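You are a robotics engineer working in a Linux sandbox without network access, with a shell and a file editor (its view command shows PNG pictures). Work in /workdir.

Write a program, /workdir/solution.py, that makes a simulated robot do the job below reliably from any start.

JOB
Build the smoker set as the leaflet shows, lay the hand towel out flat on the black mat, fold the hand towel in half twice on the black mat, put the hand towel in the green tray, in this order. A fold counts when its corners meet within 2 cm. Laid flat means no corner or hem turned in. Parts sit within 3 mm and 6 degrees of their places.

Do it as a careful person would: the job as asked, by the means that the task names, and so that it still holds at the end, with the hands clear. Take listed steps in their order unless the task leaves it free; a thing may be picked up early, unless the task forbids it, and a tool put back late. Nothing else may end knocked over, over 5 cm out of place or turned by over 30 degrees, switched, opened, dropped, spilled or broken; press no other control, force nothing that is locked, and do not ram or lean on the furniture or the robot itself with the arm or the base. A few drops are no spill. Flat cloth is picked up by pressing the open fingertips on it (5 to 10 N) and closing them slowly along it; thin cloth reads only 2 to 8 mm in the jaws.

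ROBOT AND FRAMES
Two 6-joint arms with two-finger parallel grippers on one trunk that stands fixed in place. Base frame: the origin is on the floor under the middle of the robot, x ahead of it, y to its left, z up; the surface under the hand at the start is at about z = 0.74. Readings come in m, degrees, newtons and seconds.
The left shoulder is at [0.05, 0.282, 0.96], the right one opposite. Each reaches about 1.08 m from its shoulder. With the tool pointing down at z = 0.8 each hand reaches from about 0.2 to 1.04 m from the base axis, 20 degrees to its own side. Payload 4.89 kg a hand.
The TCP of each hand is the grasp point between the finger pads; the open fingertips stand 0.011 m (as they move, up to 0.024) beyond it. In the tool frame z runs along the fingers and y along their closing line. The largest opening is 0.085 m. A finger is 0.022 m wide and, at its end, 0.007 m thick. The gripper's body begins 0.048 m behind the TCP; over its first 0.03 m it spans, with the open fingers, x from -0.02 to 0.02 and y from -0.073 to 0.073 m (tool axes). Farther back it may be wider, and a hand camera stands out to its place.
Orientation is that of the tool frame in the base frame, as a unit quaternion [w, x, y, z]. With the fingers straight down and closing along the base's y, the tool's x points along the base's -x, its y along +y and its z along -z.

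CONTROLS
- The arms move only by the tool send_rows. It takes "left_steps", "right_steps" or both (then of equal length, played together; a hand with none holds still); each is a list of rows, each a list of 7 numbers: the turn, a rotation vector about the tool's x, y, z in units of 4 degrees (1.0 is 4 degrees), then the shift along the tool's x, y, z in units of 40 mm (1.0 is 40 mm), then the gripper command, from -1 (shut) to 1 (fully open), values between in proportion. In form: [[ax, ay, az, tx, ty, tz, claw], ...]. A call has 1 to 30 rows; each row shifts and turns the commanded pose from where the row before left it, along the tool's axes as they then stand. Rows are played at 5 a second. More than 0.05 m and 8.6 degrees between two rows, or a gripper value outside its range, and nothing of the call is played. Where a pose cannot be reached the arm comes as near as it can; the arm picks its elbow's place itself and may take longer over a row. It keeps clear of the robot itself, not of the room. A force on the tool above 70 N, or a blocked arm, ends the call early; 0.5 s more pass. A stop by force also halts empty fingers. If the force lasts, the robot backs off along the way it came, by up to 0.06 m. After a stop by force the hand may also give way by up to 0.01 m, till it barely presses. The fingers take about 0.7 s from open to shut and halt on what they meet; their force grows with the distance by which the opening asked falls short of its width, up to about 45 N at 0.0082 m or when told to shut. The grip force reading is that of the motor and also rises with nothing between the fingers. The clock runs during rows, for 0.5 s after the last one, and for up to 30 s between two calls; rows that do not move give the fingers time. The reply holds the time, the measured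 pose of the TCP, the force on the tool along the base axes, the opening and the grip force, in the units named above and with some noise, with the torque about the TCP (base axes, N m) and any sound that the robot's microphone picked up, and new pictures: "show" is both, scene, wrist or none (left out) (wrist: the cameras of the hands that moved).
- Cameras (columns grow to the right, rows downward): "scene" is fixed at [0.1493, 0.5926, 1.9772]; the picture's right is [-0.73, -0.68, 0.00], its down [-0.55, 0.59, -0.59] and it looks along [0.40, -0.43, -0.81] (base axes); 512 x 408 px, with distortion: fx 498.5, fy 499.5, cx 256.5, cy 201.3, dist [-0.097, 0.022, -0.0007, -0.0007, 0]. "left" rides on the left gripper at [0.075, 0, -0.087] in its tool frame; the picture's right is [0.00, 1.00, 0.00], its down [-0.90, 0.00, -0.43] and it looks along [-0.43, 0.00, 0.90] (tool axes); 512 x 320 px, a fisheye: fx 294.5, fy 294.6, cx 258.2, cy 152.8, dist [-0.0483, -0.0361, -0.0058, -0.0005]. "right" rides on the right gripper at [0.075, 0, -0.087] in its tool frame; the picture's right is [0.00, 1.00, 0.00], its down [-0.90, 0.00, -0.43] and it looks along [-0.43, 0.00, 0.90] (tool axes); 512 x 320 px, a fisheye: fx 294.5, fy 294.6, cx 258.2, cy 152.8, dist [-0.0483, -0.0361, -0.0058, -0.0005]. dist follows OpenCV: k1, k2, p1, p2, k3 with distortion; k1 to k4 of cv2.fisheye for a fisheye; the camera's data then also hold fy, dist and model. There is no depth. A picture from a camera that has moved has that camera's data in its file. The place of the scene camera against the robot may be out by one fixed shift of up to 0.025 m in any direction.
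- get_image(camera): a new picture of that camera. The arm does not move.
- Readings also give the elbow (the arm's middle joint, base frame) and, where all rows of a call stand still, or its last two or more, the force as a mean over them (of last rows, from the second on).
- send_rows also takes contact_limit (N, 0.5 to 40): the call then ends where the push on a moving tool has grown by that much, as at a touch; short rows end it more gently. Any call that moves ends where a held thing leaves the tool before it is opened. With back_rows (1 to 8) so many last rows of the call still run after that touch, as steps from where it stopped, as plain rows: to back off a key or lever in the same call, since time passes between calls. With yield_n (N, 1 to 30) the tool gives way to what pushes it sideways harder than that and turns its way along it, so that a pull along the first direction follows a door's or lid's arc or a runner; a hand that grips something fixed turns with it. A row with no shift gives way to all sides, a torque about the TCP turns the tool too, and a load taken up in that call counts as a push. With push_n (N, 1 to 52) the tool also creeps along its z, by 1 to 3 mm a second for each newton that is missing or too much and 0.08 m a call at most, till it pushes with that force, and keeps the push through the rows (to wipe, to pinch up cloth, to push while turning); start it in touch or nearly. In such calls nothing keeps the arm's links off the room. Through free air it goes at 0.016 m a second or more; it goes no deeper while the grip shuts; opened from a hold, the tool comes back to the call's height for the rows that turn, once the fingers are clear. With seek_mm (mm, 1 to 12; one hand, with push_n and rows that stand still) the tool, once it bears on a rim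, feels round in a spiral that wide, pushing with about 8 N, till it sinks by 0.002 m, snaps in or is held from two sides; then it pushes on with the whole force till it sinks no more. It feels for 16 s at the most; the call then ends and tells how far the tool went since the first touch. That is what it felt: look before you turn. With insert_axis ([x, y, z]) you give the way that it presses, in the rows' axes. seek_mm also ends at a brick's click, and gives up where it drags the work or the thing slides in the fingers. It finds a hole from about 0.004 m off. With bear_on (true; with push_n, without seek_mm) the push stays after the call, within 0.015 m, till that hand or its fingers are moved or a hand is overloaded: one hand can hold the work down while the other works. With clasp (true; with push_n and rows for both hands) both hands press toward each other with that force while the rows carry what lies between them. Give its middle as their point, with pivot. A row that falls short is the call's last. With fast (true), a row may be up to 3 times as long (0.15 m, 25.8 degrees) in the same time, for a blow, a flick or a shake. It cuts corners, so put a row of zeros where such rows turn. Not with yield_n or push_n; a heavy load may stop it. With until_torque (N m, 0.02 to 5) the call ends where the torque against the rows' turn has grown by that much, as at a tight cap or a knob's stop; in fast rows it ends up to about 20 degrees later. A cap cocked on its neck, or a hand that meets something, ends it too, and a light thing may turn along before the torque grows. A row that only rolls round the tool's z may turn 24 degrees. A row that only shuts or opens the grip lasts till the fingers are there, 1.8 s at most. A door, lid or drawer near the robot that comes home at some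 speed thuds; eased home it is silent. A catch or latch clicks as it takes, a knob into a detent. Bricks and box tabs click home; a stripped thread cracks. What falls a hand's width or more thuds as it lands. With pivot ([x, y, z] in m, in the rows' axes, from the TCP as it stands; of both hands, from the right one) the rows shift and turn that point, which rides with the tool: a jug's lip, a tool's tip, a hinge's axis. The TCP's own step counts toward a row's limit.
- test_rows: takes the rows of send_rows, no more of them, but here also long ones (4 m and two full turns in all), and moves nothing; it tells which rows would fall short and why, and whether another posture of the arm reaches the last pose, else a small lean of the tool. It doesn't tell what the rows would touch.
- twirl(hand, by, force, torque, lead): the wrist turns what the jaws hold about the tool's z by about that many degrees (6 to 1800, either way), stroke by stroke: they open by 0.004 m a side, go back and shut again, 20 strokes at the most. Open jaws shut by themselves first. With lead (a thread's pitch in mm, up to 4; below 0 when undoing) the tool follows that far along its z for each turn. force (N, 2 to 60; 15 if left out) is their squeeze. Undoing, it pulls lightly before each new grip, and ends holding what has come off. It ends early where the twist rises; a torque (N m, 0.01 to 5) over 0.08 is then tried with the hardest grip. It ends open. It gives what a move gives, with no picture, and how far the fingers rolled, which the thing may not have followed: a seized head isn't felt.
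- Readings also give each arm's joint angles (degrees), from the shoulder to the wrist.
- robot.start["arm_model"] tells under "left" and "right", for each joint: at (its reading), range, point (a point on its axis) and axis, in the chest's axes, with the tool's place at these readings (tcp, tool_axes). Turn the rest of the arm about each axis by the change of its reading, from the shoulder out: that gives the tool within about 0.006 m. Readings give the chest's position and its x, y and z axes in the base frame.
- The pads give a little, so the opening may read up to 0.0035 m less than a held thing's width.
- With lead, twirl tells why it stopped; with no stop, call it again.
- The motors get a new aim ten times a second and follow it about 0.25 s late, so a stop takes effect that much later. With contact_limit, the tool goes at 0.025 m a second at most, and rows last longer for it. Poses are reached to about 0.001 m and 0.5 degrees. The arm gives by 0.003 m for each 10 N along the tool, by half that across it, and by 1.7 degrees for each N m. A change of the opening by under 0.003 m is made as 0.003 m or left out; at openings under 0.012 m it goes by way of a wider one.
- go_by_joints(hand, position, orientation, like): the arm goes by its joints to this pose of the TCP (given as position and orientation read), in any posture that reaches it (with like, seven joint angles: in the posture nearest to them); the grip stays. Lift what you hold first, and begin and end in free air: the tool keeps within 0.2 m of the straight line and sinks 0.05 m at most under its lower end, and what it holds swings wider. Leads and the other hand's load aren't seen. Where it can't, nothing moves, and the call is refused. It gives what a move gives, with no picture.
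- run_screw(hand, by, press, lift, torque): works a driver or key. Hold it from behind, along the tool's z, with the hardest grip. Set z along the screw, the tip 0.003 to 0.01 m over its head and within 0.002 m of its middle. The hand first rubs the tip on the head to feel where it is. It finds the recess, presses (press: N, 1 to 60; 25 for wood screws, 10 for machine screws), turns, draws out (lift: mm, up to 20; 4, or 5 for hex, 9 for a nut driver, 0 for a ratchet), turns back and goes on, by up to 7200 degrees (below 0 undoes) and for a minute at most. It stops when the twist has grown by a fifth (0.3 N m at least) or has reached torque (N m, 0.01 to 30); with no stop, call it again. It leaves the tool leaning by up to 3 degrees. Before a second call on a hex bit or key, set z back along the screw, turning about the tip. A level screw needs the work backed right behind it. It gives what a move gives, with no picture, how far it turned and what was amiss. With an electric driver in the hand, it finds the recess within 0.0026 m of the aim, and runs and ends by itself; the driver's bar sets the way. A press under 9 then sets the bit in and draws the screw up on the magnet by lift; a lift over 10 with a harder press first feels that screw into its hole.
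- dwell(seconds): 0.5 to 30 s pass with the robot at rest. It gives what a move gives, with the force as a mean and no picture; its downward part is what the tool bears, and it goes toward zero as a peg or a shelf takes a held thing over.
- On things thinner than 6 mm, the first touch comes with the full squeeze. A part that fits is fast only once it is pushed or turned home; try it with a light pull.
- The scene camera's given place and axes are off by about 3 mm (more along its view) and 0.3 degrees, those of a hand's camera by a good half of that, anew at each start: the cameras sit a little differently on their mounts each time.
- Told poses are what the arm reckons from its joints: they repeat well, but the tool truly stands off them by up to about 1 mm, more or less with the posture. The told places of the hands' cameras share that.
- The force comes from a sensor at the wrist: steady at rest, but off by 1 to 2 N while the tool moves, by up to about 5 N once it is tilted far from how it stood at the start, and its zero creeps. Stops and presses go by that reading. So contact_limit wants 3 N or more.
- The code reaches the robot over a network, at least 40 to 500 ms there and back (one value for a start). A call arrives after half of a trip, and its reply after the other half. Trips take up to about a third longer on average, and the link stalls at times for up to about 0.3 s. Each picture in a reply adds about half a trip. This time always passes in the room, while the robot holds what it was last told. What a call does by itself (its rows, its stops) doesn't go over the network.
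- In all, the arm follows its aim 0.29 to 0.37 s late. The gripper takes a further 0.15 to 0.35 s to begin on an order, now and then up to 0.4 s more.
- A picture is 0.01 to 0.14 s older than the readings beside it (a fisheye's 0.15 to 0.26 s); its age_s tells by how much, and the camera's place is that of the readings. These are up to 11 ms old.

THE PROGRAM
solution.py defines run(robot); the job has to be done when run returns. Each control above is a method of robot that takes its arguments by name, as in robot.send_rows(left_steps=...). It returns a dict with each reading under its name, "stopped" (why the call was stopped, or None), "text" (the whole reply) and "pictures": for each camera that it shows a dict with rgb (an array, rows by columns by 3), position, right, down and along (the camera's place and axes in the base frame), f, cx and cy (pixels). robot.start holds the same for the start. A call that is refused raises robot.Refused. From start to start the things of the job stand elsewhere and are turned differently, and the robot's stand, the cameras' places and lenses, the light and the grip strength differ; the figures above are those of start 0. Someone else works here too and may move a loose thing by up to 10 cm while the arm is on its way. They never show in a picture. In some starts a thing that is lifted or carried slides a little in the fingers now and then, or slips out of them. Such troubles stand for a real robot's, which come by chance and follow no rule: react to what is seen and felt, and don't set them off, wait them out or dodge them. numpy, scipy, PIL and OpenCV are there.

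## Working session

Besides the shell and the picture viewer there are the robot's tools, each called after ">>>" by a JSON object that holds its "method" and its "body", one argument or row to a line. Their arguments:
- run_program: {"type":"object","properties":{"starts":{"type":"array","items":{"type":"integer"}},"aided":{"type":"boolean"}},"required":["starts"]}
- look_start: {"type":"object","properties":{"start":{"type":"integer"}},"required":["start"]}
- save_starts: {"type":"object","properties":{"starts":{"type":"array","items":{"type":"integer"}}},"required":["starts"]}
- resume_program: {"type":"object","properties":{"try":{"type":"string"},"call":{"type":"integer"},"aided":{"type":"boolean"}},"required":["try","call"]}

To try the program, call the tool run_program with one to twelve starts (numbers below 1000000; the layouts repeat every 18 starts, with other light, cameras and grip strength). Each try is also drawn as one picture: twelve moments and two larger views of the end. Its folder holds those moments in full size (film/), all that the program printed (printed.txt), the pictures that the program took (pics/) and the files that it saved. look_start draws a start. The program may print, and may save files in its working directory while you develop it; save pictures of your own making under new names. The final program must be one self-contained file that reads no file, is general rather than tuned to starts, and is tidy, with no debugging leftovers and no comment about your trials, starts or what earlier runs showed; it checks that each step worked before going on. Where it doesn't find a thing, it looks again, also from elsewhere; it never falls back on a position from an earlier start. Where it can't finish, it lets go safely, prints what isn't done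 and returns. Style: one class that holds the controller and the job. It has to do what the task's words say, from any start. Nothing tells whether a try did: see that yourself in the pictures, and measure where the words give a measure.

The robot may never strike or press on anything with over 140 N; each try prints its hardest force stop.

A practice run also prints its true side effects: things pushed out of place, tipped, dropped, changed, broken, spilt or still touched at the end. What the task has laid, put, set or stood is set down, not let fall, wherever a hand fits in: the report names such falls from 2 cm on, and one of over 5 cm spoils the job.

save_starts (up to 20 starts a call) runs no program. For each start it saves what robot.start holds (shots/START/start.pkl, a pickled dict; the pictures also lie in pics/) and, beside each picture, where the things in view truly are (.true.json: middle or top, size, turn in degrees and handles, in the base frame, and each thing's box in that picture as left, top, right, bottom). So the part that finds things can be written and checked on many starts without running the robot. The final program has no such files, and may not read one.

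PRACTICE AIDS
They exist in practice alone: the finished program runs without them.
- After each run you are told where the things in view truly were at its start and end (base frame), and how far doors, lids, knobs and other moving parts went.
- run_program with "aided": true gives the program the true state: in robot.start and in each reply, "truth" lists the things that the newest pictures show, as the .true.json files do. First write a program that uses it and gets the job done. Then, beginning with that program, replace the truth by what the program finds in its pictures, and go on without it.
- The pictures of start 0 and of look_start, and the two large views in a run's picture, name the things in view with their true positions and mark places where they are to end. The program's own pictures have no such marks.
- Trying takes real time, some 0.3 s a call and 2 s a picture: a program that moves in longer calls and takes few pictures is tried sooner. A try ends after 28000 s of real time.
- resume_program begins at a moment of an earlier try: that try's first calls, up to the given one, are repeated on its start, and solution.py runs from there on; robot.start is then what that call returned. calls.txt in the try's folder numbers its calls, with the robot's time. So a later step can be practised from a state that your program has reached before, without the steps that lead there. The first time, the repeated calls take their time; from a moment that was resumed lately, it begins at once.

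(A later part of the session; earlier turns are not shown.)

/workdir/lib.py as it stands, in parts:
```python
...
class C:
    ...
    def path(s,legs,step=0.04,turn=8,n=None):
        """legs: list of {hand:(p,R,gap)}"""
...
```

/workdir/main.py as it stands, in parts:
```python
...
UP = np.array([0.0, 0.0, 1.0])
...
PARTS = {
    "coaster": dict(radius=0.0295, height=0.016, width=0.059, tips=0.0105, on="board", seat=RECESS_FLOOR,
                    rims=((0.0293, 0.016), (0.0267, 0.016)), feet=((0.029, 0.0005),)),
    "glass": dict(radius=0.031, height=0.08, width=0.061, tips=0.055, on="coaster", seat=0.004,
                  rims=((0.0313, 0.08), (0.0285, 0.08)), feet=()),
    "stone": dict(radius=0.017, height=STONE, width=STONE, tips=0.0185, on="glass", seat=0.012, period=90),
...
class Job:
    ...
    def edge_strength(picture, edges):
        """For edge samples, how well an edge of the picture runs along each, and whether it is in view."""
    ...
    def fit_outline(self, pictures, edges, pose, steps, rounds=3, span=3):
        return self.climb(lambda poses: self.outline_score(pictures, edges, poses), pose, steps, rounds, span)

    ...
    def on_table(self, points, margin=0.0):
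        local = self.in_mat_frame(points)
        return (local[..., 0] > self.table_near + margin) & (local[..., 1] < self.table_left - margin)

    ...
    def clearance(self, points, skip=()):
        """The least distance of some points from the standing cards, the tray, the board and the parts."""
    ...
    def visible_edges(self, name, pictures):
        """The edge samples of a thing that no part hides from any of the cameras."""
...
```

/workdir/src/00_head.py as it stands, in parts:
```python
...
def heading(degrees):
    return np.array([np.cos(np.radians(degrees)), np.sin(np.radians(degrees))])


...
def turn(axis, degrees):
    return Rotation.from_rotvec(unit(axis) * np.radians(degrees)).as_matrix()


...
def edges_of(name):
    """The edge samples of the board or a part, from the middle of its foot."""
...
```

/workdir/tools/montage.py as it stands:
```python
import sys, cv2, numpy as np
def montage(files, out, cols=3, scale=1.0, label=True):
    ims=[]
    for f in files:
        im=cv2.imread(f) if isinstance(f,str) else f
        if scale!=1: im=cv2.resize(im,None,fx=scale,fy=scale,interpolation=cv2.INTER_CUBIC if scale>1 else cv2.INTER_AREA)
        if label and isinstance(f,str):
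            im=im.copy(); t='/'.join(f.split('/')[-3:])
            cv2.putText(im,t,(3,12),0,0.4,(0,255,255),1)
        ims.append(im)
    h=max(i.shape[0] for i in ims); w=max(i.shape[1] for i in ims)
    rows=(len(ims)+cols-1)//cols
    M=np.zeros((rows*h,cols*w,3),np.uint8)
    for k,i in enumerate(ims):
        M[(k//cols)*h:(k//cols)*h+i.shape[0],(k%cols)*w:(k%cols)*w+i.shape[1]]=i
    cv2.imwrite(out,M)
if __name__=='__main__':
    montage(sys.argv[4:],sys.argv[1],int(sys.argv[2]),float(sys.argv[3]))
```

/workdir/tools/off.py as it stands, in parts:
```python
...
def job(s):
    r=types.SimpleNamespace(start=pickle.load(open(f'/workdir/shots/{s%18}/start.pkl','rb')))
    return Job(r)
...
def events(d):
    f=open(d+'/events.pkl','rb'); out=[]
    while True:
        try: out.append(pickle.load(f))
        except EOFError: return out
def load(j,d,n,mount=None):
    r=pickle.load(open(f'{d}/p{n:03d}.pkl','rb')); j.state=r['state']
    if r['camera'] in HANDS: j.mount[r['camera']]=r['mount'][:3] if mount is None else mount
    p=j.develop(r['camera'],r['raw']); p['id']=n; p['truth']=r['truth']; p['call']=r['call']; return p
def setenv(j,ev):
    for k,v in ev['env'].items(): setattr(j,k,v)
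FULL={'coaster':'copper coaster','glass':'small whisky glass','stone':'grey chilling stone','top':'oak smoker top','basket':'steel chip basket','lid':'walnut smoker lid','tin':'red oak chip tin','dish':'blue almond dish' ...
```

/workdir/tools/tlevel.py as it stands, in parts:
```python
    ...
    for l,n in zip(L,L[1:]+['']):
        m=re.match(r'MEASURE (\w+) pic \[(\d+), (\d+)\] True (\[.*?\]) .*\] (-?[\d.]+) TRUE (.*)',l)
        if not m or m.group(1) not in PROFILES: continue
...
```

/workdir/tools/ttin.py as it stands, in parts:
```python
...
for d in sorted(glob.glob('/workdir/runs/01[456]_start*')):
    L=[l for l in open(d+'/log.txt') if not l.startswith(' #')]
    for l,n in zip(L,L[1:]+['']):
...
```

View /workdir/runs/019_start36/film.png

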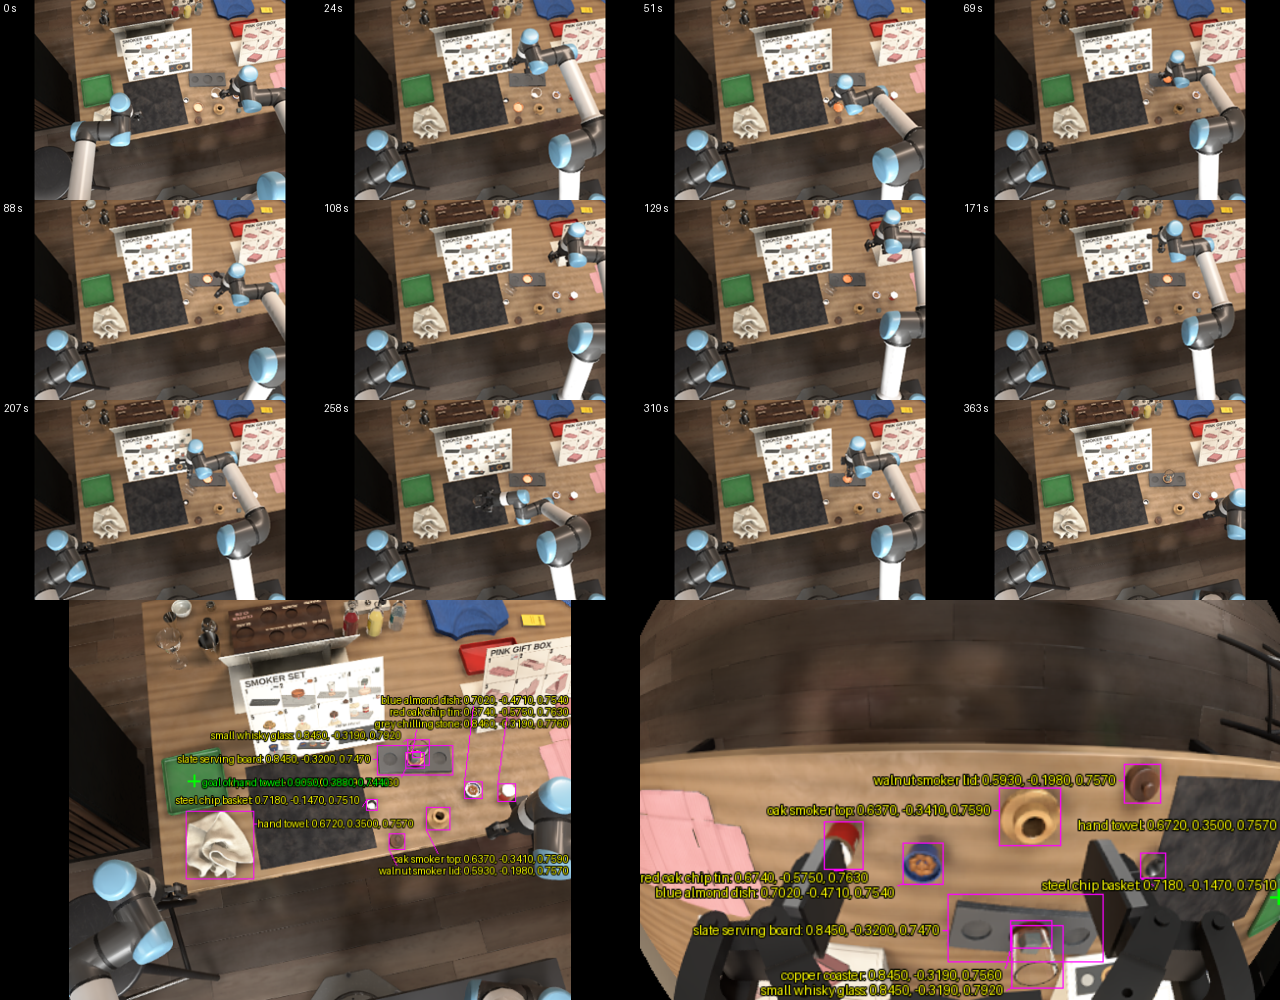

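```bash
cd /workdir && cat src/20_vision.py && cat tools/off.py
```

```text
    # ------------------------------------------------------------------ seeing

    def develop(self, camera, raw):
        """Adds to a picture what the finders need: colours, gradients and the pixels clear of the fingers."""
        picture = {**raw, **{k: np.array(raw[k], float) for k in ("position", "right", "down", "along")}}
        picture["camera"] = camera
        colour = cv2.GaussianBlur(np.asarray(raw["rgb"]).astype(np.float32), (0, 0), 0.7)
        clear = np.zeros(colour.shape[:2], np.uint8)
        clear[3:-3, 3:-3] = 1
        if camera in HANDS:
            position, frame = picture["tool"] = self.pose(camera)
            picture["position"] += frame @ self.mount[camera]
            gap = self.opening(camera)
            inside = [(0.011, gap / 2, tip_length(gap) - 0.038), (0.02, 0.3 * gap + 0.003, -0.055)]
            finger = np.concatenate([finger_points(gap)[1::2], inside])
            for side in (-1, 1):
                pixels = project(picture, position + finger * [1, side, 1] @ frame.T)
                cv2.fillConvexPoly(clear, cv2.convexHull(pixels.astype(np.int32)), 0)
            clear = cv2.erode(clear, disc(4))
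            clear[3:7, 7:-7] = clear[7, 7:-7]
        picture["colour"] = colour
        picture["clear"] = clear.astype(np.float32)
        level = np.log(colour + 12)
        picture["slopes"] = [cv2.Sobel(level, cv2.CV_32F, dx, 1 - dx, scale=1 / 8) for dx in (1, 0)]
        return picture

    def snap(self, camera):
        return self.develop(camera, self.robot.get_image(camera=camera)["pictures"][camera])

    def view_pose(self, hand, target, distance, yaw=0.0, slant=16.5, tilt=0.0):
        """A pose from which the hand's camera sees a point, its sight slanted that far from the fingers' way."""
        sight = turn([0, 1, 0], -slant) @ UP
        outward = at(heading(bearing(target - self.shoulder(hand)) - 90), 0)
        for lean in range(0, 62, 2):
            frame = turn(outward, lean) @ downward(yaw, tilt, yaw)
            position = target - frame @ (sight * distance + CAMERA_AT)
            if self.posture(hand, position, frame)[0] < FULL_STRETCH:
                break
        return position, frame, OPEN

    def look(self, views, height=0.24):
        """Takes hands to their viewing poses and returns their pictures."""
        self.approach(views, height, 2)
        return [self.snap(hand) for hand in views]

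    def close_look(self, target, yaw=0.0, distance=0.17, slant=16.5, hand="right", tilt=0.0):
        """A hand's picture of a point, from as near and from as near that yaw as there is room."""
        options = itertools.product((0, 0.03, 0.06, 0.1, 0.15, 0.2), (0, 30, -30, 60, -60, 90, -90))
        for farther, swing in sorted(options, key=lambda option: option[0] + abs(option[1]) / 600):
            pose = self.view_pose(hand, target, distance + farther, yaw + swing, slant, tilt)
            if self.reaches(hand, *pose) and self.hand_clearance(*pose) > 0.015:
                break
        return self.look({hand: pose}, 0.125)[0]

    @staticmethod
    def rectify(picture, grid, z):
        """The colours of a level raster as a picture shows them, and where it shows them."""
        pixels = project(picture, at(grid, z))
        return sample(picture["colour"], pixels), sample(picture["clear"], pixels) > 0.99

    @staticmethod
    def tints(colour):
        """Brightness, red against blue, and green against both, as logarithms."""
        red, green, blue = np.moveaxis(np.log(colour + 4), -1, 0)
        return green, red - blue, 2 * green - red - blue

    @staticmethod
    def edge_strength(picture, edges):
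        """For edge samples, how well an edge of the picture runs along each, and whether it is in view."""
        points, tangents, sides = np.moveaxis(edges, -2, 0)
        pixels = project(picture, points)
        along = unit(project(picture, points + 0.001 * tangents) - pixels)
        dx, dy = (sample(slope, pixels) for slope in picture["slopes"])
        across = np.linalg.norm(dx * along[..., 1:] - dy * along[..., :1], axis=-1)
        astray = np.linalg.norm(dx * along[..., :1] + dy * along[..., 1:], axis=-1)
        sight = unit(picture["position"] - points)
        seen = (sample(picture["clear"], pixels) > 0.99) & ((sight * sides).sum(-1) >= 0.12 * sides.any(-1))
        return (across - astray) / (across + astray + 0.08) * seen, seen

    def edge_score(self, pictures, edges, places, frames):
        """How well edge samples fit the pictures when they are put at each place with each set of axes."""
        placed = edges @ np.swapaxes(frames, -1, -2)[..., None, :, :] + places[..., None, None, :] * [[1], [0], [0]]
        results = [self.edge_strength(picture, placed) for picture in pictures]
        seen = sum(result[1].sum(-1) for result in results)
        return sum(result[0].sum(-1) for result in results) / np.maximum(seen, 0.5 * len(edges))

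    def outline_score(self, pictures, edges, poses):
        """The edge score of a level thing at each (x, y, z, yaw)."""
        frames = Rotation.from_rotvec(np.radians(poses[:, 3:]) * UP).as_matrix()
        return self.edge_score(pictures, edges, poses[:, :3], frames)

    def fit_outline(self, pictures, edges, pose, steps, rounds=3, span=3):
        return self.climb(lambda poses: self.outline_score(pictures, edges, poses), pose, steps, rounds, span)

    @staticmethod
    def edge_field(pictures, grid, z):
        """The edges that the pictures agree on in a level raster, as complex numbers of twice their direction."""
        field, weight = 0, 0
        for picture in pictures:
            pixels = project(picture, at(grid, z))
            ahead, left = np.gradient(np.log(sample(picture["colour"], pixels) + 12), axis=(0, 1))
            doubled = ((ahead + 1j * left) ** 2).sum(-1)
            size = np.sqrt(np.abs(doubled)) + 1e-6
            seen = cv2.erode(sample(picture["clear"], pixels), disc(1)) > 0.99
            field, weight = field + seen * doubled / size / (size + 0.08), weight + seen
        return field / np.maximum(weight, 1.5)

    def likely_poses(self, fields, grid, edges, yaws, count):
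        """The (x, y, z, yaw) at which a level outline best matches edge fields, given by height."""
        pitch = np.linalg.norm(grid[1, 0] - grid[0, 0])
        edges = edges[~edges[:, 2].any(-1)]
        reach = int(np.linalg.norm(edges[:, 0, :2], axis=1).max() / pitch) + 2
        matches = np.zeros((len(yaws),) + grid.shape[:2], np.float32)
        for match, yaw in zip(matches, yaws):
            for z in np.unique(edges[:, 0, 2]):
                level = edges[edges[:, 0, 2] == z][:, :2, :2] @ axes(yaw)
                cells = tuple((level[:, 0] / pitch).round().astype(int).T + reach)
                kernel = np.zeros((2 * reach + 1,) * 2, complex)
                np.add.at(kernel, cells, -(level[:, 1] @ [1, 1j]) ** 2)
                for part in (np.real, np.imag):
                    match += cv2.filter2D(part(fields(z)).astype(np.float32), -1, part(kernel).astype(np.float32),
                                          borderType=cv2.BORDER_CONSTANT)
        best = matches.max(0)
        peaks = np.argwhere(best == ndimage.maximum_filter(best, 9))
        peaks = peaks[np.argsort(-best[tuple(peaks.T)])[:count]]
        return [np.array([*grid[a, b], self.table, yaws[matches[:, a, b].argmax()]]) for a, b in peaks]

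    @staticmethod
    def climb(score, start, steps, rounds, span=3):
        """Maximises a score on ever finer rasters round a start. Returns the place and its score."""
        best = np.array(start, float)
        offsets = np.array(list(itertools.product(*[range(-span, span + 1) if s else [0] for s in steps])))
        for count in range(rounds):
            tried = best + offsets * np.asarray(steps) / 2 ** count
            values = score(tried)
            best = tried[np.argmax(values)]
        return best, values.max()

    def on_mat(self, ahead, left):
        return self.mat + np.array([ahead, left]) @ axes(self.mat_yaw)

    def in_mat_frame(self, points):
        return (np.asarray(points)[..., :2] - self.mat) @ axes(self.mat_yaw).T

    def find_mat(self, pictures):
        """Finds the dark mat on the lighter table. Returns its (x, y, z, yaw), or None."""
        grid = plan_grid([0.75, 0.1], (0.55, 1.1), 0.01)
        darkness, weight = np.zeros((2,) + grid.shape[:2], np.float32)
        for picture in pictures:
            colour, seen = self.rectify(picture, grid, self.table)
            light = self.tints(colour)[0]
            if seen.sum() > 200:
                trust = 1.0 if picture["camera"] in HANDS else 0.4
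                darkness += trust * seen * np.clip((np.percentile(light[seen], 75) - light - 0.5) * 4, -1, 1)
                weight += trust * seen
        darkness /= np.maximum(weight, 1)
        patch = plan_grid([0, 0], 0.3, 0.01)
        found = []
        for yaw in range(-40, 41, 5):
            inside = within(patch, 0, yaw, MAT, -0.005)
            border = within(patch, 0, yaw, MAT, 0.03) & ~within(patch, 0, yaw, MAT, 0.005)
            kernel = (inside / inside.sum() - border / border.sum()).astype(np.float32)
            match = cv2.filter2D(darkness, -1, kernel, borderType=cv2.BORDER_CONSTANT)
            found.append((match.max(), *grid[np.unravel_index(match.argmax(), match.shape)], yaw))
        match, x, y, yaw = max(found)
        if match < 0.7:
            return None
        close = [picture for picture in pictures if picture["camera"] in HANDS]
        edges = rectangle_edges(MAT, MAT_THICKNESS)
        return self.fit_outline(close, edges, (x, y, self.table, yaw), (0.003, 0.003, 0, 1), 3, 5)[0]

    def find_tray(self, pictures):
        """Finds the green tray. Returns its (x, y, z, yaw), or None."""
        grid = plan_grid(self.mat, (0.5, 0.8), 0.005)
        green, weight = np.zeros((2,) + grid.shape[:2], np.float32)
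        for picture in pictures:
            colour, seen = self.rectify(picture, grid, self.table + TRAY_HEIGHT / 2)
            green += seen * np.where(self.tints(colour)[2] > 0.55, 1, -1)
            weight += seen
        green /= np.maximum(weight, 1)
        patch = plan_grid([0, 0], 0.17, 0.005)
        found = []
        for yaw in range(-45, 45, 5):
            inside = within(patch, 0, yaw, TRAY)
            border = within(patch, 0, yaw, TRAY, 0.02) & ~inside
            rim = inside & ~within(patch, 0, yaw, TRAY, -0.015)
            kernel = (0.5 * inside / inside.sum() + 0.5 * rim / rim.sum() - border / border.sum()).astype(np.float32)
            match = cv2.filter2D(green, -1, kernel, borderType=cv2.BORDER_CONSTANT)
            found.append((match.max(), *grid[np.unravel_index(match.argmax(), match.shape)], yaw))
        match, x, y, yaw = max(found)
        if match < 0.6:
            return None
        edges = rectangle_edges(TRAY - 0.002, TRAY_HEIGHT, part=0.8)
        return self.fit_outline(pictures, edges, (x, y, self.table, yaw), (0.002, 0.002, 0, 1), 2)[0]

    def on_table(self, points, margin=0.0):
        local = self.in_mat_frame(points)
        return (local[..., 0] > self.table_near + margin) & (local[..., 1] < self.table_left - margin)

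    def find_table_edges(self, pictures):
        """The table's near edge and left end in the mat's frame: where it turns dark beyond the mat."""
        edges = []
        for axis, sign, span, across in ((0, -1, (0.176, 0.4), (-0.17, 0.17)), (1, 1, (0.25, 0.8), (-0.17, 0.3))):
            out = sign * np.arange(*span, 0.002)
            local = np.stack(np.meshgrid(out, np.linspace(*across, 40), indexing="ij"), -1)
            grid = self.mat + (local[..., ::-1] if axis else local) @ axes(self.mat_yaw)
            drops = []
            for picture in pictures:
                colour, seen = self.rectify(picture, grid, self.table)
                red = np.log(colour[..., 0] + 4)
                drops.append(np.ma.array(red[:-4] - red[4:], mask=~(seen[:-4] & seen[4:])))
            drops = np.ma.concatenate(drops, 1)
            drop = np.ma.median(drops, 1).filled(0) * (drops.count(1) > 10)
            edges.append(out[drop.argmax() + 2] if drop.max() > 0.25 else out[-1])
        self.table_near, self.table_left = edges

    def pale_things(self, pictures, grid, z):
        """Where all pictures that show a point of a level raster see cloth or card, and how many show it."""
        pale, shown = np.ones(grid.shape[:2], bool), np.zeros(grid.shape[:2], int)
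        top = plan_grid(self.mat, (0.3, 0.7), 0.005, self.mat_yaw)
        top = top[self.on_table(top, 0.005) & ~within(top, self.mat, self.mat_yaw, MAT, 0.005)]
        over_mat = within(grid, self.mat, self.mat_yaw, MAT, -0.005)
        for picture in pictures:
            colour, seen = self.rectify(picture, top, self.table)
            light, warmth, green = self.tints(colour[seen])
            tint = self.wood_tint.get(picture["camera"], 0.5)
            wood = (warmth > tint - 0.2) & (np.abs(green) < 0.25)
            if wood.sum() > 60:
                level, tint = np.median(light[wood]), np.median(warmth[wood])
                self.wood_tint.setdefault(picture["camera"], tint)
            else:
                level = np.percentile(self.tints(picture["colour"])[0], 90) - 0.35
            colour, seen = self.rectify(picture, grid, z)
            light, warmth, green = self.tints(colour)
            white = (warmth > tint - 0.65) & (warmth < tint - 0.17) & (light > level - 0.45) & (np.abs(green) < 0.3)
            pale &= np.where(over_mat, light > level - 0.2, white) | ~seen
            shown += seen
        for name in self.places.keys() - {"tray"}:
            pale &= self.beside(grid, name) > 0.006
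        return pale & (shown > 0), shown

    def find_stands(self, pictures):
        """For each strip of the table, how far ahead the foot of a standing card is (in the mat's frame)."""
        grid = plan_grid(self.on_mat(0.25, -0.2), (0.25, 0.8), 0.004, self.mat_yaw)
        local = self.in_mat_frame(grid)
        pale = self.pale_things(pictures, grid, self.table)[0] & self.on_table(grid, 0.01)
        pale = cv2.morphologyEx(pale.astype(np.uint8), cv2.MORPH_OPEN, disc(1))
        labels, count = ndimage.label(cv2.morphologyEx(pale, cv2.MORPH_CLOSE, disc(3)))
        feet = np.full(grid.shape[1], 9.0)
        for label in range(1, count + 1):
            card = labels == label
            if card.sum() * 0.004 ** 2 > 0.006 and local[card][:, 0].max() > 0.25:
                feet = np.minimum(feet, np.where(card, local[..., 0], 9.0).min(0))
        feet = ndimage.maximum_filter1d(ndimage.minimum_filter1d(feet, 21), 21)
        self.stands = local[0, :, 1], feet

    def behind_stands(self, points, wider=1):
        """How far plan points lie beyond the foot of a standing card, taken as some strips wider at either end."""
        local = self.in_mat_frame(points)
        strips, feet = self.stands
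        feet = (ndimage.minimum_filter1d if wider > 0 else ndimage.maximum_filter1d)(feet, 2 * abs(wider) + 1)
        return local[..., 0] - feet[np.clip(np.searchsorted(strips, local[..., 1]), 0, len(feet) - 1)]

    def clearance(self, points, skip=()):
        """The least distance of some points from the standing cards, the tray, the board and the parts."""
        gaps = [np.ones(1)]
        if self.stands is not None:
            height, (cosine, sine) = points[:, 2] - self.table, heading(STAND_LEAN)
            for wider, aside in ((-3, -1.0), (0, -0.001), (4, 0.008)):
                before = sine * height - cosine * self.behind_stands(points, wider)
                gaps.append(np.maximum(np.maximum(before, height - STAND_HEIGHT), aside))
        for name, place in self.places.items():
            if name not in skip:
                aside = self.beside(points, name)
                if name == "tray":
                    aside = np.maximum(aside, -aside - TRAY_WALL)
                gaps.append(np.maximum(aside, points[:, 2] - place[2] - height_of(name)))
        return min(gap.min() for gap in gaps)

    def beside(self, points, name):
        """How far plan points lie outside the tray, the board or a part."""
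        place = self.places[name]
        local = (np.asarray(points)[..., :2] - place[:2]) @ axes(place[3]).T
        if name in PARTS:
            return np.linalg.norm(local, axis=-1) - PARTS[name]["radius"]
        return (np.abs(local) - (TRAY if name == "tray" else BOARD) / 2).max(-1)

    def hand_clearance(self, position, frame, gap, skip=()):
        return self.clearance(position + np.concatenate([hand_points(gap), self.load]) @ frame.T, skip)

    def wrist_clearance(self, hand, position, frame):
        """How far forearm and wrist, which come low when the hand leans, keep off the table and all things."""
        balls = self.arm_balls(hand, position, frame)[18:45]
        return min(balls[:, 2].min() - self.table - 0.01, self.clearance(balls[:, :3])) - balls[:, 3].max()

    def survey(self):
        """Finds the mat, the table's edges, the standing cards, the tray, the board and the parts."""
        pictures = [self.develop(camera, raw) for camera, raw in self.state["pictures"].items()]
        mat = self.find_mat(pictures)
        for shift in (0.0, 0.25, -0.25):
            if mat is None:
                targets = {hand: at([0.68, shift + 0.25 * SIDE[hand]], self.table) for hand in HANDS}
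                pictures += self.look({hand: self.view_pose(hand, targets[hand], 0.5) for hand in HANDS})
                mat = self.find_mat(pictures)
        if mat is None:
            raise RuntimeError("the black mat was not found")
        self.mat, self.mat_yaw = mat[:2], mat[3]
        pictures = [picture for picture in pictures if picture["camera"] in HANDS]
        stops = (((-0.1, 0.14), (-0.09, -0.27)), ((-0.06, 0.36), (-0.09, -0.5)),
                 ((0.15, 0.34), (0.11, -0.5)), ((0.12, 0.14), (0.11, -0.27)))
        for spots in stops:
            pictures += self.look({hand: self.view_pose(hand, at(self.on_mat(*spot), self.table), distance)
                                   for hand, spot, distance in zip(HANDS, spots, (0.43, 0.38))})
        self.find_table_edges(pictures)
        left, right = ([picture for picture in pictures if picture["camera"] == hand] for hand in HANDS)
        self.find_things(right, ["board"])
        self.find_stands(pictures)
        self.find_things(right, PARTS)
        tray = self.find_tray(left)
        if tray is not None:
            self.places["tray"] = tray

import sys,json,pickle,glob,types
sys.path.insert(0,'/workdir'); sys.path.insert(0,'/workdir/tools')
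import numpy as np, cv2
from montage import montage
import main; from main import *
def truth(s):
    return {t['name']:t for c in('scene','left','right') for t in json.load(open(f'/workdir/shots/{s%18}/pics/000_{c}.true.json'))['things']}
def job(s):
    r=types.SimpleNamespace(start=pickle.load(open(f'/workdir/shots/{s%18}/start.pkl','rb')))
    return Job(r)
def pic(j,png,gap=0.085):
    """develop a saved picture; the tool pose is reckoned back from the camera's"""
    p=json.load(open(png[:-4]+'.json')); p['rgb']=cv2.imread(png)[...,::-1].copy(); cam=png.split('_')[-1][:-4]
    if cam!='scene':
        C=np.array([p['right'],p['down'],p['along']]).T; T=np.array([[0,1,0],[-0.9031,0,-0.4295],[-0.4295,0,0.9031]]).T
        R=Rotation.from_matrix(C@T.T); x,y,z,w=R.as_quat()
        j.state=dict(j.state); j.state[cam+'_orientation']=[w,x,y,z]; j.state[cam+'_position']=np.array(p['position'])-R.as_matrix()@CAMERA_AT; j.state[cam+'_finger_gap']=gap
    return j.develop(cam,p)
def bgr(c): return np.clip(c,0,255).astype(np.uint8)[...,::-1].copy()
def events(d):
    f=open(d+'/events.pkl','rb'); out=[]
    while True:
        try: out.append(pickle.load(f))
        except EOFError: return out
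def load(j,d,n,mount=None):
    r=pickle.load(open(f'{d}/p{n:03d}.pkl','rb')); j.state=r['state']
    if r['camera'] in HANDS: j.mount[r['camera']]=r['mount'][:3] if mount is None else mount
    p=j.develop(r['camera'],r['raw']); p['id']=n; p['truth']=r['truth']; p['call']=r['call']; return p
def setenv(j,ev):
    for k,v in ev['env'].items(): setattr(j,k,v)
FULL={'coaster':'copper coaster','glass':'small whisky glass','stone':'grey chilling stone','top':'oak smoker top','basket':'steel chip basket','lid':'walnut smoker lid','tin':'red oak chip tin','dish':'blue almond dish','board':'slate serving board'}
```

```bash
cd /workdir && cat > tools/tneigh.py <<'E'
from off import *
import re,time
rng=np.random.default_rng(0)
rows=[]
dirs=sorted(glob.glob('/workdir/runs/018_start*'))+sorted(glob.glob('/workdir/runs/019_start*'))
dirs=dirs[int(sys.argv[1])::2]
def look(j,other,pictures):
    best=(-1,0,0)
    for p in pictures:
        place=j.places[other]; e=j.visible_edges(other,[p]); full=edges_of(other)
        placed=e@turn(UP,place[3]).T+place[:3]*np.array([[1],[0],[0]])
        seen=j.edge_strength(p,placed)[1].sum()/len(full)
        if seen<0.5: continue
        s=j.fit_outline([p],e,place,(0.0015,0.0015,0,3*(other=='stone')),2,3)[1]
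        d=np.linalg.norm(p['position']-place[:3])
        best=max(best,(s,seen,d))
    return best
for d in dirs:
    j=job(0); ev=events(d); setenv(j,[e for e in ev if e['tag']=='survey'][0])
    L=open(d+'/log.txt').read().split('\n'); seated=[]
    for i,l in enumerate(L):
        m=re.match(r'SITS (\w+)',l)
        if m: seated.append(m.group(1))
        m=re.match(r'MEASURE (\w+) pic \[(\d+), (\d+)\] True',l)
        if not m or m.group(1)=='board' or L[i+1].startswith('SITS'): continue
        name=m.group(1); ps=[load(j,d,int(m.group(k))) for k in(2,3)]
        j.places=pickle.load(open(f'{d}/p{int(m.group(3)):03d}.pkl','rb'))['places']
        for other in PARTS:
            if other==name or other in seated or other not in j.places: continue
            t=ps[1]['truth'].get(FULL[other]); real=j.places[other].copy()
            if t is None: continue
            err=np.linalg.norm(np.array(t['centre'][:2])-real[:2]); dist=np.linalg.norm(real[:2]-j.places[name][:2])
            t0=time.time(); r=look(j,other,ps); dt=time.time()-t0
            rows.append((d[-12:],name,other,'real',err,dist,*r,dt))
            for k in range(20):
                j.places[other]=real+[*(heading(rng.uniform(0,360))*rng.uniform(.03,.1)),0,0]
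                if j.clearance(j.places[other][None,:3],[other])>PARTS[other]['radius'] and j.on_table(j.places[other],0.03): break
            rows.append((d[-12:],name,other,'fake',0.05,np.linalg.norm(j.places[other][:2]-j.places[name][:2]),*look(j,other,ps),0))
            j.places[other]=real
pickle.dump(rows,open(f'/tmp/neigh{sys.argv[1]}.pkl','wb'))
E
cd tools && (OMP_NUM_THREADS=1 python3 tneigh.py 0 & OMP_NUM_THREADS=1 python3 tneigh.py 1; wait) && cat > /tmp/n2.py <<'E'
import pickle,numpy as np
R=pickle.load(open('/tmp/neigh0.pkl','rb'))+pickle.load(open('/tmp/neigh1.pkl','rb'))
print(len(R), np.mean([r[-1] for r in R if r[3]=='real']))
for lo,hi in((0,.1),(.1,.15),(.15,.2),(.2,.25),(.25,.5)):
    a=[r for r in R if r[3]=='real' and lo<=r[5]<hi]; print(lo,hi,len(a),'visible %.2f'%np.mean([r[6]>-1 for r in a]))
for o in('glass','stone','top','basket','lid','tin','dish'):
    p=np.array([r[6] for r in R if r[2]==o and r[3]=='real' and r[4]<.008 and r[6]>-1]); f=np.array([r[6] for r in R if r[2]==o and r[3]=='fake' and r[6]>-1])
    print(o,len(p),np.round(np.percentile(p,[0,2,10,50]),2),len(f),np.round(np.percentile(f,[50,80,90,98,100]),2))
for r in R:
    if r[3]=='real' and r[4]>=.008: print(r[:3],np.round(r[4:9],2))
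E
python3 /tmp/n2.py
```

```text
1232 0.00950916169525741
0 0.1 76 visible 0.93
0.1 0.15 135 visible 0.79
0.15 0.2 115 visible 0.58
0.2 0.25 91 visible 0.46
0.25 0.5 194 visible 0.18
glass 12 [0.1  0.11 0.16 0.7 ] 10 [0.09 0.13 0.16 0.18 0.19]
stone 40 [0.13 0.18 0.47 0.54] 38 [0.12 0.17 0.2  0.27 0.28]
top 43 [0.51 0.53 0.54 0.59] 44 [0.04 0.07 0.1  0.14 0.19]
basket 49 [0.21 0.34 0.39 0.55] 51 [0.09 0.12 0.14 0.24 0.27]
lid 64 [0.37 0.38 0.42 0.49] 62 [0.06 0.09 0.12 0.17 0.2 ]
tin 39 [0.44 0.47 0.52 0.57] 45 [0.04 0.09 0.14 0.18 0.18]
dish 63 [0.5  0.56 0.59 0.65] 56 [0.05 0.09 0.12 0.19 0.2 ]
('018_start151', 'coaster', 'tin') [ 0.09  0.08 -1.    0.    0.  ]
('018_start151', 'glass', 'tin') [0.14 0.09 0.03 0.57 0.27]
('018_start151', 'stone', 'tin') [0.15 0.08 0.04 0.54 0.22]
('018_start151', 'stone', 'tin') [ 0.15  0.34 -1.    0.    0.  ]
('018_start151', 'top', 'tin') [0.15 0.19 0.02 0.61 0.28]
('018_start151', 'basket', 'tin') [ 0.15  0.18 -1.    0.    0.  ]
('018_start151', 'lid', 'tin') [ 0.15  0.16 -1.    0.    0.  ]
('018_start153', 'top', 'lid') [0.05 0.08 0.02 0.79 0.23]
('018_start153', 'basket', 'lid') [0.05 0.09 0.06 0.79 0.23]
('/019_start36', 'coaster', 'glass') [0.1  0.13 0.11 0.74 0.23]
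('/019_start59', 'coaster', 'glass') [ 0.52  0.7  -1.    0.    0.  ]
```

```bash
cd /workdir && cat > /tmp/sv.py <<'E'
import sys; sys.path.insert(0,'/workdir/tools')
from off import *
n=0
for d in sorted(glob.glob('/workdir/runs/01[23689]_start*')+glob.glob('/workdir/runs/014_start*')):
    try: ev=[e for e in events(d) if e['tag']=='survey'][0]
    except Exception as e: continue
    n+=1; P=ev['env']['places']; T=ev['truth']; out=[]
    for k in PARTS:
        t=T.get(FULL[k])
        if t is None: out.append(k+' no truth'); continue
        if k not in P: out.append(k+' missing')
        elif np.linalg.norm(P[k][:2]-t['centre'][:2])>.008: out.append('%s at %s true %s'%(k,np.round(P[k][:2],3),t['centre'][:2]))
    if out: print(d[-12:],out)
print(n)
E
python3 /tmp/sv.py; grep -vE "^ #|^PLAN" runs/019_start59/log.txt | cut -c1-330 | head -24; sed -n '/def run(self)/,$p' src/40_towel.py; grep -n "def put_towel_away" -A45 src/40_towel.py
```

```text
/013_start59 ['glass at [0.553 0.202] true [0.667, -0.308]']
/013_start68 ['glass missing', 'lid missing']
/013_start71 ['glass missing']
/019_start59 ['glass at [0.552 0.201] true [0.667, -0.308]']
72
FOUND [2, 5, 7, 9, 11] {'board': [0.874, -0.276, 0.74, 175.875]}
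FOUND [2, 5, 7, 9, 11] {'coaster': [0.651, -0.491, 0.74, 0.0], 'glass': [0.552, 0.201, 0.742, 0.0], 'stone': [0.665, -0.159, 0.74, 56.625], 'top': [0.522, -0.26, 0.74, 0.0], 'basket': [0.52, -0.167, 0.74, 0.0], 'lid': [0.693, -0.226, 0.74, 0.0], 'tin': [0.561, -0.357, 0.74, 0.0], 'dish': [0.534, -0.503, 0.74, 0.0]}
MEASURE board pic [12] True [0.8753, -0.2726, 0.74, 175.725] moved [1.2, 3.2, 0.0] 0.39 TRUE ([0.878, -0.271], 0.74, 176.0, 0)
MEASURE board pic [13] True [0.8765, -0.2752, 0.74, 176.025] moved [1.2, -2.6, 0.0] 0.48 TRUE ([0.878, -0.271], 0.74, 176.0, 0)
MEASURE board pic [14] True [0.8799, -0.2734, 0.74, 175.725] moved [3.5, 1.8, 0.0] 0.42 TRUE ([0.878, -0.271], 0.74, 176.0, 0)
CAL True [-0.06, 2.21, -3.75] [0.8777, -0.2724, 0.74, 175.85]
MEASURE coaster pic [15, 16] True [0.6528, -0.4917, 0.74, 0.0] moved [2.2, -0.4, 0.0] 0.60 TRUE ([0.653, -0.49], 0.74, -102.0, 0)
MEASURE coaster pic [17] True [0.6527, -0.4913, 0.74, 0.0] moved [-0.1, 0.4, 0.0] 0.55 TRUE ([0.653, -0.49], 0.74, -102.0, 0)
MEASURE board pic [18] True [0.878, -0.2723, 0.74, 175.85] moved [0.3, 0.2, 0.0] 0.57 TRUE ([0.878, -0.271], 0.74, 176.0, 0)
DEPTH coaster [0.0, 0.0] 0.3 7.0 [-0.6, -0.2, 0.8] [-0.01, -0.12, 0.03]
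MEASURE board pic [19, 20] True [0.8778, -0.2725, 0.74, 175.7375] moved [0.1, -0.1, 0.0] 0.56 TRUE ([0.878, -0.271], 0.74, 176.0, 0)
MEASURE coaster pic [19, 20] True [0.8773, -0.2735, 0.748, -4.15] moved [-0.4, -1.1, 0.0] 0.60 TRUE ([0.878, -0.272], 0.748, -36.0, 0)
SITS coaster [-0.45, -1.05, 0.0] 0.11
MEASURE glass pic [21, 22] False [0.5523, 0.201, 0.742, 0.0] moved [0.0, 0.0, 0.0] 0.03 TRUE ([0.667, -0.308], 0.74, -58.0, 0)
FOUND [23, 24, 25, 26, 27, 28] {'glass': [0.666, -0.31, 0.74, 0.0], 'stone': [0.666, -0.156, 0.74, 56.25], 'top': [0.523, -0.258, 0.74, 0.0], 'basket': [0.521, -0.164, 0.74, 0.0], 'lid': [0.695, -0.223, 0.74, 0.0], 'tin': [0.562, -0.355, 0.74, 0.0], 'dish': [0.535, -0.504, 0.74, 0.0]}
MEASURE glass pic [29, 30] True [0.6664, -0.3098, 0.74, 0.0] moved [0.1, -0.1, 0.0] 0.71 TRUE ([0.667, -0.308], 0.74, -58.0, 0)
MEASURE glass pic [31] True [0.6668, -0.3094, 0.74, 0.0] moved [0.5, 0.4, 0.0] 0.74 TRUE ([0.667, -0.308], 0.74, -58.0, 0)
MEASURE board pic [32] True [0.8776, -0.272, 0.74, 176.2625] moved [-0.1, 0.4, 0.0] 0.38 TRUE ([0.878, -0.271], 0.74, 176.0, 0)
DEPTH glass [0.0, 0.0] -0.89 12.0 [-0.2, -0.2, 0.6] [0.03, -0.02, 0.02]
MEASURE glass pic [33, 34] True [0.878, -0.2724, 0.752, -4.2625] moved [0.2, 0.1, 0.0] 0.67 TRUE ([0.878, -0.271], 0.752, -32.0, 0)
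SITS glass [0.23, 0.07, 0.0] 0.0
MEASURE stone pic [35, 36] True [0.667, -0.1555, 0.74, 56.625] moved [1.0, 0.3, 0.0] 0.56 TRUE ([0.668, -0.154], 0.74, 57.0, 0)
MEASURE stone pic [37] True [0.6673, -0.1558, 0.74, 56.625] moved [0.3, -0.3, 0.0] 0.50 TRUE ([0.668, -0.154], 0.74, 57.0, 0)
MEASURE board pic [38] True [0.8778, -0.2723, 0.74, 175.8875] moved [0.0, 0.1, 0.0] 0.60 TRUE ([0.878, -0.271], 0.74, 176.0, 0)
    def run(self):
        try:
            self.survey()
            self.build_smoker()
            self.put_towel_away()
            print("Done: the smoker set is built and the folded hand towel lies in the green tray.")
        except Exception as reason:
            print(f"Not done: {'; '.join(self.left_to_do)}. Stopped because {reason}.")
        finally:
            self.let_go_safely()
549:    def put_towel_away(self):
550-        """Lays the towel out, folds it and puts it in the tray; starts over whenever the corners come out apart."""
551-        centre = self.on_mat(-0.07, 0.3)
552-        for limit in FOLD_LIMITS:
553-            self.left_to_do = STEPS[1:]
554-            shape, centre = self.spread_towel(centre), self.mat
555-            self.left_to_do = STEPS[2:]
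556-            shape = self.fold_towel(shape, limit)
557-            if shape is None:
558-                continue
559-            self.left_to_do = STEPS[3:]
560-            self.locate_tray()
561-            if self.put_in_tray(shape):
562-                centre = self.places["tray"][:2]
563-                if self.lies_folded_in_tray(limit + 0.001):
564-                    if limit < FOLD_TOLERANCE:
565-                        return
566-                    self.left_to_do = STEPS[2:3]
567-                    break
568-        raise RuntimeError("the towel's corners were not seen to stay within 2 cm of each other")
569-
570-    def let_go_safely(self):
571-        """Sets down whatever the hands hold and parks them."""
572-        for hand in HANDS:
573-            if self.gap[hand] == 0:
574-                self.let_go_of_load(hand, min(self.opening(hand) + 0.015, OPEN))
575-        if self.mat is not None:
576-            self.rest(*HANDS)
577-
578-    def run(self):
579-        try:
580-            self.survey()
581-            self.build_smoker()
582-            self.put_towel_away()
583-            print("Done: the smoker set is built and the folded hand towel lies in the green tray.")
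584-        except Exception as reason:
585-            print(f"Not done: {'; '.join(self.left_to_do)}. Stopped because {reason}.")
586-        finally:
587-            self.let_go_safely()
```

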